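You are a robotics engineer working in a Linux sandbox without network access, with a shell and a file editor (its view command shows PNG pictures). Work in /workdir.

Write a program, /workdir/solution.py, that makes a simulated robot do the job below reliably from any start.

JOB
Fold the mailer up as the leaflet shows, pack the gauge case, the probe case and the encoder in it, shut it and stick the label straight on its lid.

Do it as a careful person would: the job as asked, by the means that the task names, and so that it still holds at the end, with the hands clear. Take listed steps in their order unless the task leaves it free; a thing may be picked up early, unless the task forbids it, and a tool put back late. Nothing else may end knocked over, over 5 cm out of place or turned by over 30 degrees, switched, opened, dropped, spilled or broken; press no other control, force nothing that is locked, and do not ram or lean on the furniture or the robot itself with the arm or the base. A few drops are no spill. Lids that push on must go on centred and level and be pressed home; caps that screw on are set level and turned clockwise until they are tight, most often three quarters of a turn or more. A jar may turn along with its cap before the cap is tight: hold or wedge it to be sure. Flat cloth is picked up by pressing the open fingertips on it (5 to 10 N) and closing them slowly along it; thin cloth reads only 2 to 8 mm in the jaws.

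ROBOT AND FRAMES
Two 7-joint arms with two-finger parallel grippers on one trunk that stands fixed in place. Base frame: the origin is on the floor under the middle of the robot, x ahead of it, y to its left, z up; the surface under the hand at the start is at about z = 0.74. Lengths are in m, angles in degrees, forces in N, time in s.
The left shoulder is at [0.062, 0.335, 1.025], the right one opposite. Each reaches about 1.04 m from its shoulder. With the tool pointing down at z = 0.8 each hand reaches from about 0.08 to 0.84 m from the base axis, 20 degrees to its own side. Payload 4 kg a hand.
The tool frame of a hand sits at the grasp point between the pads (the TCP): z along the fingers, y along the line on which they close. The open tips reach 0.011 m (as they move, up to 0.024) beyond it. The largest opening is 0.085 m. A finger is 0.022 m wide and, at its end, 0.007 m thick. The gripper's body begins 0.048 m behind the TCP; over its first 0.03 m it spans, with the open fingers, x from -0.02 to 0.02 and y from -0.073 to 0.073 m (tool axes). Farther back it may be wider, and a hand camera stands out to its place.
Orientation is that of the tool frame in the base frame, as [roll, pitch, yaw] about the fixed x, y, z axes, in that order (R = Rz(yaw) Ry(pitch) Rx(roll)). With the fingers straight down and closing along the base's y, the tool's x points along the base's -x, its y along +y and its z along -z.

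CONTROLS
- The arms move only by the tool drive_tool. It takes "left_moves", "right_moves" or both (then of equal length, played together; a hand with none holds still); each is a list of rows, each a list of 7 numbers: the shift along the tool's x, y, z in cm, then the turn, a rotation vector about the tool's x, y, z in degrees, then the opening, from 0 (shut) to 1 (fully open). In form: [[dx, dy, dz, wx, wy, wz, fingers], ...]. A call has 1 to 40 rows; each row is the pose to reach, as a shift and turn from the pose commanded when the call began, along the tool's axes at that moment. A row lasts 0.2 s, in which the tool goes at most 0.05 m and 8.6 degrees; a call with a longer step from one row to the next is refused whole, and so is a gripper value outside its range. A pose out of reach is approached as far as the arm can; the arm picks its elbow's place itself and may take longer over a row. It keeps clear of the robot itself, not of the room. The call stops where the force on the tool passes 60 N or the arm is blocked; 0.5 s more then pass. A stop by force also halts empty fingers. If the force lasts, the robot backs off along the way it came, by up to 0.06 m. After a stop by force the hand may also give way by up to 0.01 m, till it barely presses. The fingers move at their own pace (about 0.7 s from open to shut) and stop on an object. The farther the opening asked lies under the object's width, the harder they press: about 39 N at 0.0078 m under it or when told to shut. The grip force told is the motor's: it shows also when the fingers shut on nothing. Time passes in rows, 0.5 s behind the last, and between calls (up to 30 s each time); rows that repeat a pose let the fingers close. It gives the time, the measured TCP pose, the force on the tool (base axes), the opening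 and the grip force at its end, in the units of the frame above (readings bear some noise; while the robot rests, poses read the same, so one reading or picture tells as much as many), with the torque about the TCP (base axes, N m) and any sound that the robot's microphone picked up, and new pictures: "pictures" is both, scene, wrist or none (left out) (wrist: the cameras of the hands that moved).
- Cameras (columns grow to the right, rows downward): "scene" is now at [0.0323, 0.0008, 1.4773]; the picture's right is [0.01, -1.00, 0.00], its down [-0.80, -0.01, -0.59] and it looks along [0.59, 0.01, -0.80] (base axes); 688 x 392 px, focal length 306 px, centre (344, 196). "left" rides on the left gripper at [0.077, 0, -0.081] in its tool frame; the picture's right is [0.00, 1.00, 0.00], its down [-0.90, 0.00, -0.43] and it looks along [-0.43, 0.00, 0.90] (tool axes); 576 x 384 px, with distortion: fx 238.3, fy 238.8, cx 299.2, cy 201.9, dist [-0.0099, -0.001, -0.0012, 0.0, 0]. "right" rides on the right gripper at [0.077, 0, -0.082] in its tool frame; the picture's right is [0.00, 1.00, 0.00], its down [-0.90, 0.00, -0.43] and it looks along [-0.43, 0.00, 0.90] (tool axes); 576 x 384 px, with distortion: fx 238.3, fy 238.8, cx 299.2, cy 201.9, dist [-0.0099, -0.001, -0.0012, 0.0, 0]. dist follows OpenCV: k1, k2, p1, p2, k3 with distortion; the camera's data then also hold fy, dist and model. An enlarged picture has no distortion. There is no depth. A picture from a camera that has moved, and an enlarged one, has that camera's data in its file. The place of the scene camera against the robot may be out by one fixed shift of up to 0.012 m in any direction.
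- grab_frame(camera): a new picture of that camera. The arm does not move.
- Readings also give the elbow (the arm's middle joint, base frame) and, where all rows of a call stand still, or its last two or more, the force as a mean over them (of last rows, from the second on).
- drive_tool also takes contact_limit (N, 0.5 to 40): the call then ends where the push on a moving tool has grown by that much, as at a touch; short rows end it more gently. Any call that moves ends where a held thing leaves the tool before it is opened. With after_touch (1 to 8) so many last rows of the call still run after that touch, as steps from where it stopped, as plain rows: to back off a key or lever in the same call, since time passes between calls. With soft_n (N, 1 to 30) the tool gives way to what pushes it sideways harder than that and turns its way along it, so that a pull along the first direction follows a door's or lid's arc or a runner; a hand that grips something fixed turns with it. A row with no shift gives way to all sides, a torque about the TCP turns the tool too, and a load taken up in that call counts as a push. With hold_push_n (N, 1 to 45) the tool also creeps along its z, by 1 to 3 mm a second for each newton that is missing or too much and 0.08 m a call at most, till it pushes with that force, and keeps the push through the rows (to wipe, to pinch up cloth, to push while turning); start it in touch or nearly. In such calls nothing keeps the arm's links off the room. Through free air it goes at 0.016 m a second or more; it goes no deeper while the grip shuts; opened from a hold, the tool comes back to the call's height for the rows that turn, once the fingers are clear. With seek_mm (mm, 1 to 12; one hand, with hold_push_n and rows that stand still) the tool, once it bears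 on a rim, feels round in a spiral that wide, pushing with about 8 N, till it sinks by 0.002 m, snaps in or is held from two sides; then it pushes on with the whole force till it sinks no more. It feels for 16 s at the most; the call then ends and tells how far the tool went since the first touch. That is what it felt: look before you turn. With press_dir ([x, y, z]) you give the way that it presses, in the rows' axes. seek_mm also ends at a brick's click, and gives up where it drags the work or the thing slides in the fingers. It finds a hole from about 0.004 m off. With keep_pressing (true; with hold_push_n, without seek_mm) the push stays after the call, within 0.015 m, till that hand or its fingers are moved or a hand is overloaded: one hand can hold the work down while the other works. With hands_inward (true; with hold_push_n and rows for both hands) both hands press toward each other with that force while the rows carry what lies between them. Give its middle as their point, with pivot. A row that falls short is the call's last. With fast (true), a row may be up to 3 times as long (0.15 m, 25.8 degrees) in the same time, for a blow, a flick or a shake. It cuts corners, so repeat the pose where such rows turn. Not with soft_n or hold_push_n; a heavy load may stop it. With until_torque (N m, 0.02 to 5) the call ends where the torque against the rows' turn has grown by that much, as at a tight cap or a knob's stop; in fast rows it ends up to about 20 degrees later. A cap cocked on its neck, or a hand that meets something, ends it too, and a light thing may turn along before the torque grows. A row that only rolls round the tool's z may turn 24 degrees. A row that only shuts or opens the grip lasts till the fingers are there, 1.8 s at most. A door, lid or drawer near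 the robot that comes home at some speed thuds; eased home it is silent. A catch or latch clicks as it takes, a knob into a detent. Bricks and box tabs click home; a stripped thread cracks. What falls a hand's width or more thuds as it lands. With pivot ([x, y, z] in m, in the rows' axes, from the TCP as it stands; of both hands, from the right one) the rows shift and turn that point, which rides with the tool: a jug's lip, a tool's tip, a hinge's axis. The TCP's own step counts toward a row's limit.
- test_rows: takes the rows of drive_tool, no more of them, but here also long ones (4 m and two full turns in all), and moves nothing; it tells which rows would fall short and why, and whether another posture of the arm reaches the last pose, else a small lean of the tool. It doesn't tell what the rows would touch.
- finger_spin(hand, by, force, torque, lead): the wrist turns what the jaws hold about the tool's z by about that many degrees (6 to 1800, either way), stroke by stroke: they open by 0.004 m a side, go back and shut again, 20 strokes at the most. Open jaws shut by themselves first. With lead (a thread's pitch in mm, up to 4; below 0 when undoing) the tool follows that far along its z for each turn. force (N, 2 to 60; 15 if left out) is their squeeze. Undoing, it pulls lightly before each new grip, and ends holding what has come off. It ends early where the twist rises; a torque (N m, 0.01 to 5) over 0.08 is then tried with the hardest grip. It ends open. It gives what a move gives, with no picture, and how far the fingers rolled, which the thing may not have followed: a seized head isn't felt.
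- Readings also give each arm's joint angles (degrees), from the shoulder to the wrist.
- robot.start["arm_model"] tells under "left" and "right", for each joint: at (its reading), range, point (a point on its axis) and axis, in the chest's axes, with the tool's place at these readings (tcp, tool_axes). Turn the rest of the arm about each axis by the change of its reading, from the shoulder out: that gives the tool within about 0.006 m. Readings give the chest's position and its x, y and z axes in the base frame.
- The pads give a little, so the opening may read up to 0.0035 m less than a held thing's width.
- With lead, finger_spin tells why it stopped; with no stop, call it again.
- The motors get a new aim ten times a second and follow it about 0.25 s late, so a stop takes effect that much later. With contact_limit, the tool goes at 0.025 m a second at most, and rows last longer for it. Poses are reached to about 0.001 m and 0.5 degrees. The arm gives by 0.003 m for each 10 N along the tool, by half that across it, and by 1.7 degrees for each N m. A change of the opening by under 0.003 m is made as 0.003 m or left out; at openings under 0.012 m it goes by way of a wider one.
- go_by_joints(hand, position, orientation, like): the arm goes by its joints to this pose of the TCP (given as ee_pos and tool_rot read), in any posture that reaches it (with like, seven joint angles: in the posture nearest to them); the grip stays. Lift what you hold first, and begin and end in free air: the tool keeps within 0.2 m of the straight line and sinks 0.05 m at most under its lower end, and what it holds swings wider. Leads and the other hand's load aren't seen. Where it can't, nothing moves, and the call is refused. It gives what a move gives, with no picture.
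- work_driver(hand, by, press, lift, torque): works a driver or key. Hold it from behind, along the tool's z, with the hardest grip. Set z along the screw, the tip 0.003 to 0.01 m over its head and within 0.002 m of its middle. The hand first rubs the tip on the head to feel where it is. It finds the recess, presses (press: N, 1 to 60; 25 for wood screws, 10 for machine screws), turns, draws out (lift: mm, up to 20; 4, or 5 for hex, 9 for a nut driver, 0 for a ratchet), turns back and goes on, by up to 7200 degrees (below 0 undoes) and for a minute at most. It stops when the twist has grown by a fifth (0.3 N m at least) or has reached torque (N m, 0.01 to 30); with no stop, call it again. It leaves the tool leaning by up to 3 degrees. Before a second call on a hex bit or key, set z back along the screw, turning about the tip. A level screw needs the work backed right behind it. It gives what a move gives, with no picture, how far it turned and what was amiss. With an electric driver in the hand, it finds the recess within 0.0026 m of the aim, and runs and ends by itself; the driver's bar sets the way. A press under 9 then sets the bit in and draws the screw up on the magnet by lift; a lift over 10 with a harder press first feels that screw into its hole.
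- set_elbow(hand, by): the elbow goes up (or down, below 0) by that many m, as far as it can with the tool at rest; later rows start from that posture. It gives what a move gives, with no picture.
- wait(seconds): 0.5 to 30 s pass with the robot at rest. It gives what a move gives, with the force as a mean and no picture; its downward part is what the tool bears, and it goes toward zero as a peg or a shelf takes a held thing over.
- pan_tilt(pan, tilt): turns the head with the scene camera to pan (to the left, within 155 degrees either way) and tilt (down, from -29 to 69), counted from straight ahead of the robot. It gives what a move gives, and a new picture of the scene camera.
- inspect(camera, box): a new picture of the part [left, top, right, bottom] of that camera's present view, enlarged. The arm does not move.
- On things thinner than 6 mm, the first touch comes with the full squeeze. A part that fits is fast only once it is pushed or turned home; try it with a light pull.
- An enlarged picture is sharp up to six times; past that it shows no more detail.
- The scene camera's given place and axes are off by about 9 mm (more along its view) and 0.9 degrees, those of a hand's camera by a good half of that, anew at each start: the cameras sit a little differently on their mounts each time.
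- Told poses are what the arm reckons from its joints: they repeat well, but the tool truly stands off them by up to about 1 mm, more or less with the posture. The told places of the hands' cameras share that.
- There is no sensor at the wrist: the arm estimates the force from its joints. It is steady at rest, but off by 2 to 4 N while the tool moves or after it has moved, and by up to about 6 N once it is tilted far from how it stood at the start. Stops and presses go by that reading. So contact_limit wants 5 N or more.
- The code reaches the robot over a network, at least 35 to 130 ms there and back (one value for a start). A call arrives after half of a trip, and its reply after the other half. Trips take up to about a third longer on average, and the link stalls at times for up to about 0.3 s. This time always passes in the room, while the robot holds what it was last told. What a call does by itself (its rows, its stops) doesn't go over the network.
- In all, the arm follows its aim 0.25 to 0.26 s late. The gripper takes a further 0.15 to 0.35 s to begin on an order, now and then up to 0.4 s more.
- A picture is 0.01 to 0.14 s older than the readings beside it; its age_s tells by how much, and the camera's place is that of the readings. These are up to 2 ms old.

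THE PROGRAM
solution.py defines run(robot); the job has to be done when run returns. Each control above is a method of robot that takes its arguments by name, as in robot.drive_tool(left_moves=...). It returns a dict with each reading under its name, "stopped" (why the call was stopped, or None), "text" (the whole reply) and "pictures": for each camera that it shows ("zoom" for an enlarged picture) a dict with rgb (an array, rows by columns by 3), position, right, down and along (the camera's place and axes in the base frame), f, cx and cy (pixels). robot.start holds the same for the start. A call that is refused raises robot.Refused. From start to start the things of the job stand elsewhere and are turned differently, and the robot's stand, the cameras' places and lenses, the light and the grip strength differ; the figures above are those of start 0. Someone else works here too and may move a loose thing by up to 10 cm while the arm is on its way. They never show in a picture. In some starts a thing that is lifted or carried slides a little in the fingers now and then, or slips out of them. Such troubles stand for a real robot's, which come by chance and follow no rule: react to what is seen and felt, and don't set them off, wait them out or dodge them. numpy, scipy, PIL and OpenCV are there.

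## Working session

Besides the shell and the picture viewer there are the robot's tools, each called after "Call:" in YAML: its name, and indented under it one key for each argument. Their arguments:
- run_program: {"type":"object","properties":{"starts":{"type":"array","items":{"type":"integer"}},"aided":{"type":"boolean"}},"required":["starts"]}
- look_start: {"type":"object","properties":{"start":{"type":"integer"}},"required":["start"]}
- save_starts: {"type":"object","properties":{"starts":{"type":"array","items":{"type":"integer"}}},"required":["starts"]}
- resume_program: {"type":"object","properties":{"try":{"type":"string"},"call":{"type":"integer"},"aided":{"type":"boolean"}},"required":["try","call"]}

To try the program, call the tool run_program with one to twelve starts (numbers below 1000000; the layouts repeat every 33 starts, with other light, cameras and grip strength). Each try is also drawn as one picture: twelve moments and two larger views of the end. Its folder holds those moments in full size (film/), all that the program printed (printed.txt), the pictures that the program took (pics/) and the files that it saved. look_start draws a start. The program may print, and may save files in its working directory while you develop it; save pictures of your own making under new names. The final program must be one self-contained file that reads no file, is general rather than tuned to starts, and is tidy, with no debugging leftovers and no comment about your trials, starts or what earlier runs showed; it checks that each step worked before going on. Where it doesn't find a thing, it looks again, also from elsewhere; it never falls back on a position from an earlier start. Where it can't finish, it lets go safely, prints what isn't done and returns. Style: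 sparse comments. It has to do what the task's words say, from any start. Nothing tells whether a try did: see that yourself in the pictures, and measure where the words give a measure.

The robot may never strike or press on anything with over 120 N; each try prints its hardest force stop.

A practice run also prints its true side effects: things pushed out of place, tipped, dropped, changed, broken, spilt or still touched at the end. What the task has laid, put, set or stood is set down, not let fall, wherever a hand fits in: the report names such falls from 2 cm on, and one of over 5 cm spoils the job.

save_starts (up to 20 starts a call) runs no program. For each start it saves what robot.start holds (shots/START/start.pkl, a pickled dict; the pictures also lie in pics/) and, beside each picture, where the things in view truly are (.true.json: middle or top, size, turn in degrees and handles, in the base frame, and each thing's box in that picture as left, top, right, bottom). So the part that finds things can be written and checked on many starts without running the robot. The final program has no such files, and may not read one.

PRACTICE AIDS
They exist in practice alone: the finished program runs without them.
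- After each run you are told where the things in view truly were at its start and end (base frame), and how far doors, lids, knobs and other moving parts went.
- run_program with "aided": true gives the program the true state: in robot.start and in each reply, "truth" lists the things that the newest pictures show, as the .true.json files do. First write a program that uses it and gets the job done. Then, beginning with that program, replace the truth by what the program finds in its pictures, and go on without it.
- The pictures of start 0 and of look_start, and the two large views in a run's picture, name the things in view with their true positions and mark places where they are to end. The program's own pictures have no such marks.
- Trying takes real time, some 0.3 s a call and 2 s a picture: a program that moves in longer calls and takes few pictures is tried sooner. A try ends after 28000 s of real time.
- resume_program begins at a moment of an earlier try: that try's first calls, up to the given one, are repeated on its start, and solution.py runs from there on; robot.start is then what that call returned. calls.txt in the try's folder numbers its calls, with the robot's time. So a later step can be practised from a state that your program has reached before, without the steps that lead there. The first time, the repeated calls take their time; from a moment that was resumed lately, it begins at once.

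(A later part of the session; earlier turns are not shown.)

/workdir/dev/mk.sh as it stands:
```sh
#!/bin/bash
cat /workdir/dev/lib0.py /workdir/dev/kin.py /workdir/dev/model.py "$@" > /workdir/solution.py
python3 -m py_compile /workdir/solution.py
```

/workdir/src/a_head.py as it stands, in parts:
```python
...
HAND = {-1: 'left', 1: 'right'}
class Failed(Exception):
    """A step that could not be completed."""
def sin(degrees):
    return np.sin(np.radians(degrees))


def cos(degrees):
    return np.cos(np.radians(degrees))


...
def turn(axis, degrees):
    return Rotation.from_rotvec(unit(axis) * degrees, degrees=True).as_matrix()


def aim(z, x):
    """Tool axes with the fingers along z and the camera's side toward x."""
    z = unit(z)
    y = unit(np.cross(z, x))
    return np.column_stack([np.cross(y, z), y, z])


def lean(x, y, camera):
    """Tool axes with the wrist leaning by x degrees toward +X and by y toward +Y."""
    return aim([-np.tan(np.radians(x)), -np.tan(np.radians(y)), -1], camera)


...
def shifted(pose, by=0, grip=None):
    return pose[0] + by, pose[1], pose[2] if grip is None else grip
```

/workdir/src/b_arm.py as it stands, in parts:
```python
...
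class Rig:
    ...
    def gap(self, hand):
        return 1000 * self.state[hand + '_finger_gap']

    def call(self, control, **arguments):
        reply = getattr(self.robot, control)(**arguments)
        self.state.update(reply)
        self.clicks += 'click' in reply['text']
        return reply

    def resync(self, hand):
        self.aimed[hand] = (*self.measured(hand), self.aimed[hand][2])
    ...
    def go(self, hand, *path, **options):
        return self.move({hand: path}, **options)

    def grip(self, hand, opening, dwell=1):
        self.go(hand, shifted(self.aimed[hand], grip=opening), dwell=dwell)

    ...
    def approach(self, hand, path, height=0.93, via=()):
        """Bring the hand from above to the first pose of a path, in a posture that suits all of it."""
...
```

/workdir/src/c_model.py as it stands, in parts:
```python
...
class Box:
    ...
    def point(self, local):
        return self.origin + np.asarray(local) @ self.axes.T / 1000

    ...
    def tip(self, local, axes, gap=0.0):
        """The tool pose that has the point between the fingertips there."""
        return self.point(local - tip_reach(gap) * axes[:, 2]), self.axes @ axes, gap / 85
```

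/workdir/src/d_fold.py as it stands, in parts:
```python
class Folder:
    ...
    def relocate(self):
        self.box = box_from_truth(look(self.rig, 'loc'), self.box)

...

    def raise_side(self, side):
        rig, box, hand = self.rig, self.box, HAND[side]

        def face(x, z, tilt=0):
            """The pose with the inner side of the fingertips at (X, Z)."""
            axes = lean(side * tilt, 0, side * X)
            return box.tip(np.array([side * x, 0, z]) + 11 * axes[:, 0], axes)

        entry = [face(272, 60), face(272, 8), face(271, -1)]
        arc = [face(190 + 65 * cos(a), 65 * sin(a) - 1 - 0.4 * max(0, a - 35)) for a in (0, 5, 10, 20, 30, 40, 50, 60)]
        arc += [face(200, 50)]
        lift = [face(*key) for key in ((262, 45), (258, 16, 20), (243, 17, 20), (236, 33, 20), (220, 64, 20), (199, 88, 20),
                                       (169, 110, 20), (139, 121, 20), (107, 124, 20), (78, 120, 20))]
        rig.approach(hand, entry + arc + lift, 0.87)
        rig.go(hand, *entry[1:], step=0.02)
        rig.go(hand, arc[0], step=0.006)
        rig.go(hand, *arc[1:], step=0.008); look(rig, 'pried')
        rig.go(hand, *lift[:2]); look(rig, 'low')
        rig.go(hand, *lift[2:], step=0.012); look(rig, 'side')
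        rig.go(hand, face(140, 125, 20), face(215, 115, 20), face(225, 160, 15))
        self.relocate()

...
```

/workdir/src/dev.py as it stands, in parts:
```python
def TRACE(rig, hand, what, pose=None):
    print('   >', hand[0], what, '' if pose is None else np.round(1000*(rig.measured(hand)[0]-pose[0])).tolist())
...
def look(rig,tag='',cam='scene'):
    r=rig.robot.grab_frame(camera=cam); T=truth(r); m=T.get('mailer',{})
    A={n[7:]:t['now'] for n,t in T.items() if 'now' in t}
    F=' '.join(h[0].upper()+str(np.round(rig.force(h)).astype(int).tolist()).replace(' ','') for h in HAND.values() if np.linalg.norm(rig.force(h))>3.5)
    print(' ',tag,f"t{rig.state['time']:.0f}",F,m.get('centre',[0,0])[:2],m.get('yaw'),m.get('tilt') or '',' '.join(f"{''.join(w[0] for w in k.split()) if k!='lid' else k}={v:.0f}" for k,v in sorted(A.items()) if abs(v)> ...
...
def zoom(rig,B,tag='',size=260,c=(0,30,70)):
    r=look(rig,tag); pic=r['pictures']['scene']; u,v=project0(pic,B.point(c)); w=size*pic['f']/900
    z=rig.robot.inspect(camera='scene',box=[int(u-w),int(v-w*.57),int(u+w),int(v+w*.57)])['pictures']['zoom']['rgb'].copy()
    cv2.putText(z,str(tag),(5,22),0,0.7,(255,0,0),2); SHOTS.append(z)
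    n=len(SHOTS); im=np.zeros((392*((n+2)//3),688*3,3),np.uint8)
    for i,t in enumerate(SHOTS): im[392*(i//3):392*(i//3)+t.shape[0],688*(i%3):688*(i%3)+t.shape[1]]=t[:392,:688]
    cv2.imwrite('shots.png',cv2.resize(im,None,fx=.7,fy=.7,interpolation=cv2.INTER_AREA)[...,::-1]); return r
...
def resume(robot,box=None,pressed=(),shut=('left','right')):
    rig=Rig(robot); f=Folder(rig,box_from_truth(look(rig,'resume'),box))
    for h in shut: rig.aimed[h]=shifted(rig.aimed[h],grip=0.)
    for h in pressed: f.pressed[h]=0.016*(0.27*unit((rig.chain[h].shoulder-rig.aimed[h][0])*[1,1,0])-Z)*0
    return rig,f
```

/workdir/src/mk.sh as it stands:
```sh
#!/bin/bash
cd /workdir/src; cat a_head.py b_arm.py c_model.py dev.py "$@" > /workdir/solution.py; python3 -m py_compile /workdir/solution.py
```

View /workdir/runs/031_start9/shots.png

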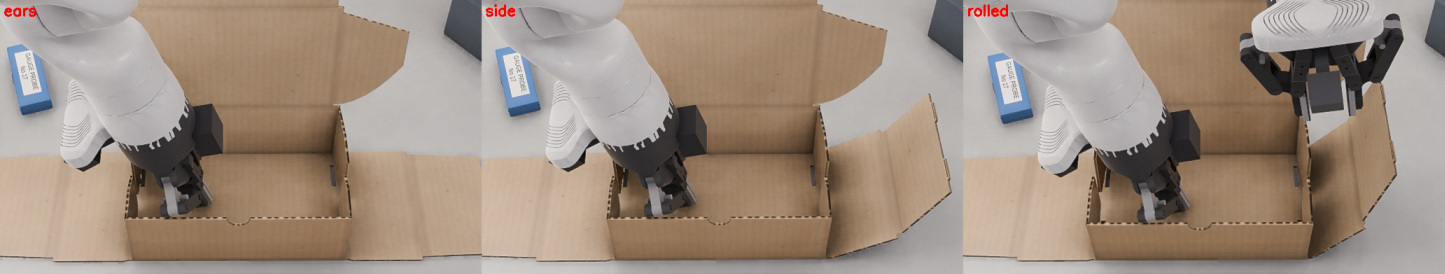

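```bash
cd /workdir/src; python3 - <<'EOF'
s=open('d_fold.py').read()
a=s.index("    def raise_side")
s=s[:a]+'''    def pry_side(self, side):
        """Lift the edge of a side flap off the table by friction, so far that it stays up."""
        rig, box, hand = self.rig, self.box, HAND[side]
        axes = lean(0, 0, side * X)
        entry = [(272, 60), (272, 8), (271, -1)]
        arc = [(190 + 65 * cos(a), 65 * sin(a) - 1 - 0.3 * max(0, a - 35)) for a in (0, 5, 10, 20, 30, 40, 50, 60)]
        path = [box.tip((side * (x + 11), 0, z), axes) for x, z in (*entry, *arc, (205, 52), (265, 45), (275, 90))]
        rig.approach(hand, path, 0.87)
        rig.go(hand, *path[1:3], step=0.02)
        rig.go(hand, path[3], step=0.006)
        rig.go(hand, *path[4:-2], step=0.008); look(rig, 'pried')
        rig.go(hand, *path[-2:])
        self.relocate()

    def roll_side(self, side):
        """Raise a side flap, roll it over the ears between the jaws and rock its tabs into their slots."""
        rig, box, hand = self.rig, self.box, HAND[side]

        def jaws(lead, trail, shut=False):
            """The pose with the two fingertips at these (X, Z)."""
            lead, trail = (np.array([side * x, 0, z]) for x, z in (lead, trail))
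            return box.tip((lead + trail) / 2, aim(np.cross(Y, side * (trail - lead)), -Y), np.linalg.norm(trail - lead))

        def leading(x, z, gap=0.01):
            return jaws((x, z), (x + gap * cos(42), z - gap * sin(42)))

        up = [leading(*key) for key in ((280, 90), (275, 11), (240, 13), (215, 22), (203, 32), (192, 51), (178, 68),
                                        (160, 81, 20), (140, 90, 40), (122, 94, 40), (106, 94.5, 40))]
        over = [leading(92, 88, 40), leading(85, 78, 38)]
        down = [jaws(*key) for key in (((74, 88), (112, 53)), ((69, 85), (111, 52)), ((71, 75), (110, 52)), ((75, 66), (110, 52)),
                                       ((83, 56), (110, 52)), ((90, 49), (110, 49)), ((95, 46), (110, 46)), ((99, 45), (110, 45)))]
        pivot, pinch = box.point((side * 110, 0, 46)), shifted(down[-1], grip=0.0)
        rocks = [turn(box.axes @ Y, side * tilt) for tilt in (10, 0, -8)]
        rocks = [(pivot + Q @ (pinch[0] - pivot), Q @ pinch[1], 0.0) for Q in rocks]
        rig.approach(hand, up + over + down + rocks, 0.87)
        rig.go(hand, up[1])
        for i in (2, 5, 8): self.stroke(hand, *up[i:i+3]); look(rig, 'up')
        for k in over: self.stroke(hand, k, dwell=1); look(rig, 'over')
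        for k in down: self.stroke(hand, k, dwell=1); look(rig, f'down {rig.gap(hand):.0f}')
        rig.go(hand, pinch, dwell=3); look(rig, f'pinch {rig.gap(hand):.1f} {rig.clicks}')
        for k in rocks: rig.go(hand, k, swing=4, dwell=1); look(rig, f'rock {rig.gap(hand):.1f} {rig.clicks}')
        rig.grip(hand, 0.4)
        rig.go(hand, shifted(rig.aimed[hand], 0.12 * Z))
        self.relocate()

    def stroke(self, hand, *path, limit=32, **options):
        if self.rig.go(hand, *path, step=0.01, contact_limit=limit, **options):
            raise Failed('a fold met more resistance than it should')

'''
open('d_fold.py','w').write(s)
s=open('b_arm.py').read()
s=s.replace("        self.clicks += 'click' in reply['text']\n","        self.clicks += 'click' in reply['text']\n        if 'click' in reply['text']: TRACE(self, 'sound', [l for l in reply['text'].split('\\n') if 'click' in l] + [k for k in reply if 'sound' in k or 'hear' in k])\n")
open('b_arm.py','w').write(s)
EOF
cat > t1.py <<'EOF'
def run(robot):
    rig,f=resume(robot,pressed=['left'])
    f.pry_side(1); f.roll_side(1); zoom(rig,f.box,'rolled')
EOF
./mk.sh d_fold.py t1.py; awk '$2>228 && $2<236' ../runs/031_start9/calls.txt | tr '\n' ';'
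```

```text
108 231.2 s drive_tool;109 231.3 s grab_frame;110 231.4 s grab_frame;111 231.5 s inspect;112 233.8 s drive_tool;
```

```bash
cd /workdir; ls; ls src; cat src/mk.sh; cat src/a_head.py; cat src/b_arm.py
```

```text
__pycache__
dev
pics
runs
shots
solution.py
src
start0
a_head.py
b_arm.py
c_model.py
d_fold.py
dev.py
mk.sh
t1.py
#!/bin/bash
cd /workdir/src; cat a_head.py b_arm.py c_model.py dev.py "$@" > /workdir/solution.py; python3 -m py_compile /workdir/solution.py
"""Fold a roll-end mailer, pack three things in it, shut it and label it.

Base-frame lengths are in metres. Lengths in the mailer's own frame are in millimetres:
X to its right, Y toward its lid, Z up from the table.
"""
import re

import cv2
import numpy as np
from scipy.optimize import least_squares
from scipy.spatial.transform import Rotation

TABLE = 0.74
TIP = 24.0
X, Y, Z = np.eye(3)
HAND = {-1: 'left', 1: 'right'}


class Failed(Exception):
    """A step that could not be completed."""


def sin(degrees):
    return np.sin(np.radians(degrees))


def cos(degrees):
    return np.cos(np.radians(degrees))


def unit(v):
    return np.asarray(v, float) / np.linalg.norm(v)


def wrap(degrees, period=360):
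    return (degrees + period / 2) % period - period / 2


def heading(v):
    return np.degrees(np.arctan2(v[1], v[0]))


def turn(axis, degrees):
    return Rotation.from_rotvec(unit(axis) * degrees, degrees=True).as_matrix()


def aim(z, x):
    """Tool axes with the fingers along z and the camera's side toward x."""
    z = unit(z)
    y = unit(np.cross(z, x))
    return np.column_stack([np.cross(y, z), y, z])


def lean(x, y, camera):
    """Tool axes with the wrist leaning by x degrees toward +X and by y toward +Y."""
    return aim([-np.tan(np.radians(x)), -np.tan(np.radians(y)), -1], camera)


def tip_reach(gap):
    """How far the fingertips stand beyond the TCP at this opening, in mm."""
    return np.sqrt(57.5 ** 2 - (gap / 2 - 5.6) ** 2) - 33.2


def between(a, b, count):
    """count poses (position, axes, opening) that lead evenly from a to b."""
    swing = Rotation.from_matrix(a[1].T @ b[1]).as_rotvec()
    return [(a[0] + (b[0] - a[0]) * t, a[1] @ Rotation.from_rotvec(swing * t).as_matrix(), a[2] + (b[2] - a[2]) * t)
            for t in np.arange(1, count + 1) / count]


def rows_needed(a, b, step, swing):
    angle = np.degrees(Rotation.from_matrix(a[1].T @ b[1]).magnitude())
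    return max(1, int(np.ceil(max(np.linalg.norm(b[0] - a[0]) / step, angle / swing) - 1e-6)))


def densify(path, step=0.03, swing=10):
    poses = [path[0]]
    for pose in path[1:]:
        poses += between(poses[-1], pose, rows_needed(poses[-1], pose, step, swing))
    return poses


def shifted(pose, by=0, grip=None):
    return pose[0] + by, pose[1], pose[2] if grip is None else grip


class Chain:
    """Kinematics of one arm in the base frame, for choosing postures."""

    def __init__(self, start, hand):
        model = start['arm_model'][hand]
        chest, origin = np.array(start['chest axes']).T, np.array(start['chest position'])
        self.q0, self.limits = np.radians(model['at']), np.radians(model['range'])
        self.points = np.array(model['point']) @ chest.T + origin
        self.axes = np.array([unit(chest @ axis) for axis in model['axis']])
        self.tcp = chest @ model['tcp'] + origin
        self.tool = Rotation.from_matrix(chest @ np.array(model['tool_axes']).T).as_matrix()
        self.shoulder = self.points[1]
        self.side = np.sign(self.shoulder[1])

    def forward(self, q):
        R, t = np.tile(np.eye(3), (len(q), 1, 1)), np.zeros((len(q), 3))
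        points, axes = [], []
        for point, axis, change in zip(self.points, self.axes, (q - self.q0).T):
            points.append(R @ point + t)
            axes.append(R @ axis)
            R = R @ Rotation.from_rotvec(np.outer(change, axis)).as_matrix()
            t = points[-1] - R @ point
        return R @ self.tcp + t, R @ self.tool, np.stack(points, 1), np.stack(axes, 1)

    def solve(self, q, pose, rounds):
        for _ in range(rounds):
            p, R, points, axes = self.forward(q)
            error = np.hstack([pose[0] - p, 0.25 * Rotation.from_matrix(pose[1] @ R.transpose(0, 2, 1)).as_rotvec()])
            J = np.concatenate([np.cross(axes, p[:, None] - points), 0.25 * axes], 2)
            dq = (J @ np.linalg.solve(J.transpose(0, 2, 1) @ J + 1e-4 * np.eye(6), error[..., None]))[..., 0]
            q = q + dq / np.maximum(1, np.abs(dq).max(1, keepdims=True) / 0.4)
        p, R, points, _ = self.forward(q)
        return q, np.linalg.norm(pose[0] - p, axis=1) + 0.1 * np.linalg.norm(R - pose[1], axis=(1, 2)), points[:, 3]

    def strain(self, q, elbow):
        """How near postures are to joint limits, a straight wrist or an awkward elbow."""
        def over(v):
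            return np.maximum(v, 0) ** 2
        room = np.degrees(np.minimum(q - self.limits[:, 0], self.limits[:, 1] - q))
        out = elbow[:, 1] * self.side
        return (2 * over(1 - room / [20, 20, 20, 20, 20, 10, 20]).sum(1) + 2 * over(1 - np.abs(q[:, 5]) / 0.44)
                + over((out - (0.40 if self.side > 0 else 0.60)) / 0.04) + over((0.2 - out) / 0.05)
                + over((1.10 - elbow[:, 2]) / 0.06) + 0.1 * (q[:, 2] + 0.3) ** 2 + 0.02 * q[:, 4] ** 2)

    def track(self, q, path):
        """The worst strain along a path from each of the postures q, and the postures at its end."""
        worst = np.zeros(len(q))
        for pose in densify(path):
            q, miss, elbow = self.solve(q, pose, 3)
            worst = np.maximum(worst, self.strain(q, elbow) + 1000 * np.maximum(miss - 0.001, 0))
        return worst, q

    def postures(self, pose):
        swing = -self.side * np.radians(heading(pose[0] - self.shoulder))
        q = np.array([[swing + 0.7 * w, 0.8, w, 1.4, a, b, c] for w in np.arange(-1.5, 1.1, 0.3)
                      for a, b in ((0, 1), (0, -1), (1.5, 1), (-1.5, 1)) for c in (-1.6, 1.6)])
        q, miss, _ = self.solve(q, pose, 20)
        q = wrap(q[miss < 0.002], 2 * np.pi)
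        flipped = q * [1, 1, 1, 1, 1, -1, 1]
        flipped[:, [4, 6]] -= np.pi * np.sign(q[:, [4, 6]])
        q = np.vstack([q, flipped])
        return q[((q > self.limits[:, 0]) & (q < self.limits[:, 1])).all(1)]

    def best(self, path):
        """The least strain with which a path can be followed, and the posture to begin it in."""
        q = self.postures(path[0])
        if not len(q):
            return np.inf, None
        worst, _ = self.track(q, path)
        return worst.min(), q[worst.argmin()]

    def within_reach(self, pose):
        """The pose, drawn level toward the shoulder until the wrist reaches it."""
        arm = pose[0] - 0.31 * pose[1][:, 2] - self.shoulder
        spare = np.sqrt(max(0.69 ** 2 - arm[2] ** 2, 0)) - np.hypot(*arm[:2])
        return shifted(pose, min(spare, 0) * unit(arm * [1, 1, 0]))


class Rig:
    """The robot, moved through absolute poses (position, axes, opening)."""

    def __init__(self, robot):
        self.robot = robot
        self.state = dict(robot.start)
        self.chain = {hand: Chain(robot.start, hand) for hand in HAND.values()}
        self.aimed = {hand: (*self.measured(hand), min(1.0, self.gap(hand) / 85)) for hand in HAND.values()}
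        self.clicks = 0

    def measured(self, hand):
        angles = self.state[hand + '_tool_rot']
        return np.array(self.state[hand + '_ee_pos']), Rotation.from_euler('xyz', angles, degrees=True).as_matrix()

    def force(self, hand):
        return np.array(self.state[hand + '_wrist_force'])

    def gap(self, hand):
        return 1000 * self.state[hand + '_finger_gap']

    def call(self, control, **arguments):
        reply = getattr(self.robot, control)(**arguments)
        self.state.update(reply)
        self.clicks += 'click' in reply['text']
        if 'click' in reply['text']: TRACE(self, 'sound', [l for l in reply['text'].split('\n') if 'click' in l] + [k for k in reply if 'sound' in k or 'hear' in k])
        return reply

    def resync(self, hand):
        self.aimed[hand] = (*self.measured(hand), self.aimed[hand][2])

    def move(self, paths, step=0.03, swing=8.0, dwell=0, **options):
        """Play {hand: poses} together; returns why the motion was stopped, or None."""
        rows = {hand: [self.aimed[hand]] for hand in paths}
        for keys in zip(*paths.values()):
            count = max(rows_needed(rows[hand][-1], key, step, swing) for hand, key in zip(paths, keys))
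            for hand, key in zip(paths, keys):
                rows[hand] += between(rows[hand][-1], key, count)
        rows = {hand: poses[1:] + poses[-1:] * dwell for hand, poses in rows.items()}
        while any(rows.values()):
            for hand, poses in rows.items():
                p0, R0, _ = self.aimed[hand]
                options[hand + '_moves'] = [
                    [*(100 * R0.T @ (p - p0)).tolist(), *Rotation.from_matrix(R0.T @ R).as_rotvec(degrees=True).tolist(),
                     float(np.clip(grip, 0, 1))] for p, R, grip in poses[:40]]
            stopped = self.call('drive_tool', **options)['stopped']
            slipped = stopped and 'left the tool' in stopped and re.search(r'row (\d+)', stopped)
            done = max(1, int(slipped.group(1))) if slipped else 40
            for hand, poses in rows.items():
                self.aimed[hand] = poses[:done][-1]
                if stopped or 'hold_push_n' in options or np.linalg.norm(self.measured(hand)[0] - self.aimed[hand][0]) > 0.03:
                    self.resync(hand)
                    TRACE(self, hand, stopped, poses[:done][-1])
                rows[hand] = poses[done:]
            if stopped and not slipped:
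                return stopped
            for hand, poses in rows.items():
                if poses and rows_needed(self.aimed[hand], poses[0], 0.049, 8.5) > 1:
                    return 'fell short'
        return None

    def go(self, hand, *path, **options):
        return self.move({hand: path}, **options)

    def grip(self, hand, opening, dwell=1):
        self.go(hand, shifted(self.aimed[hand], grip=opening), dwell=dwell)

    def rise(self, hand, height):
        pose = self.aimed[hand]
        return self.chain[hand].within_reach(shifted(pose, max(0, height - pose[0][2]) * Z))

    def approach(self, hand, path, height=0.93, via=()):
        """Bring the hand from above to the first pose of a path, in a posture that suits all of it."""
        chain = self.chain[hand]
        top = chain.within_reach(shifted(path[0], max(0, height - path[0][0][2]) * Z))
        up = self.rise(hand, height)
        least, _ = chain.best(path)
        q = np.radians([self.state[hand + '_joint angles']])
        for route in self.routes(up, top, via):
            if chain.track(q, [self.aimed[hand], *route, *path])[0][0] < least + 0.5:
                TRACE(self, hand, 'direct %.1f' % least)
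                return self.travel(hand, *route, path[0])
        rest = chain.within_reach((np.array([0.50, 0.27 * chain.side, 1.02]), top[1], top[2]))
        cost, q = chain.best([rest, *via, top, *path])
        TRACE(self, hand, 'by joints %.1f %.1f' % (least, cost))
        if cost > 30:
            raise Failed(f'the {hand} arm cannot reach its work')
        self.travel(hand, up, chain.within_reach((rest[0], *up[1:])))
        self.call('go_by_joints', hand=hand, position=rest[0].tolist(), like=np.degrees(q).tolist(),
                  orientation=Rotation.from_matrix(rest[1]).as_euler('xyz', degrees=True).tolist())
        self.resync(hand)
        self.travel(hand, rest, *via, top, path[0])

    @staticmethod
    def routes(up, top, via):
        """Ways from one raised pose to another, with the wrist turning either way round."""
        yield [up, *via, top]
        first = via[0] if via else top
        twist = wrap(heading(first[1][:, 0]) - heading(up[1][:, 0]))
        twist -= 360 * np.sign(twist)
        if abs(twist) < 280:
            level = first[1].T @ turn(Z, twist) @ up[1]
            tilt = Rotation.from_matrix(level).as_rotvec()
            yield [up, *((up[0] + (first[0] - up[0]) * t,
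                          turn(Z, twist * (t - 1)) @ first[1] @ Rotation.from_rotvec(tilt * (1 - t)).as_matrix(), first[2])
                         for t in (0.25, 0.5, 0.75)), *via, top]

    def travel(self, hand, *path):
        """Move through free air, and make sure that the hand got there."""
        stopped = self.go(hand, *path, step=0.045)
        if not stopped and np.linalg.norm(self.measured(hand)[0] - path[-1][0]) > 0.003:
            TRACE(self, hand, 'travel missed', path[-1])
            self.resync(hand)
            stopped = self.go(hand, path[-1])
        if stopped or np.linalg.norm(self.measured(hand)[0] - path[-1][0]) > 0.006:
            raise Failed(f'the {hand} arm did not get through ({stopped})')

    def press(self, hand, newtons, deepest=0.028):
        """Bear down from where the hand touches. The slant makes up for the way the arm gives."""
        slant = 0.27 * unit((self.chain[hand].shoulder - self.aimed[hand][0]) * [1, 1, 0]) - Z
        depth, more = 0, newtons / 2200
        while more > 0.001:
            self.go(hand, shifted(self.aimed[hand], more * slant), step=0.005)
            depth += more
            more = min((newtons - self.force(hand)[2]) / 1400, deepest - depth)
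        return depth * slant
```

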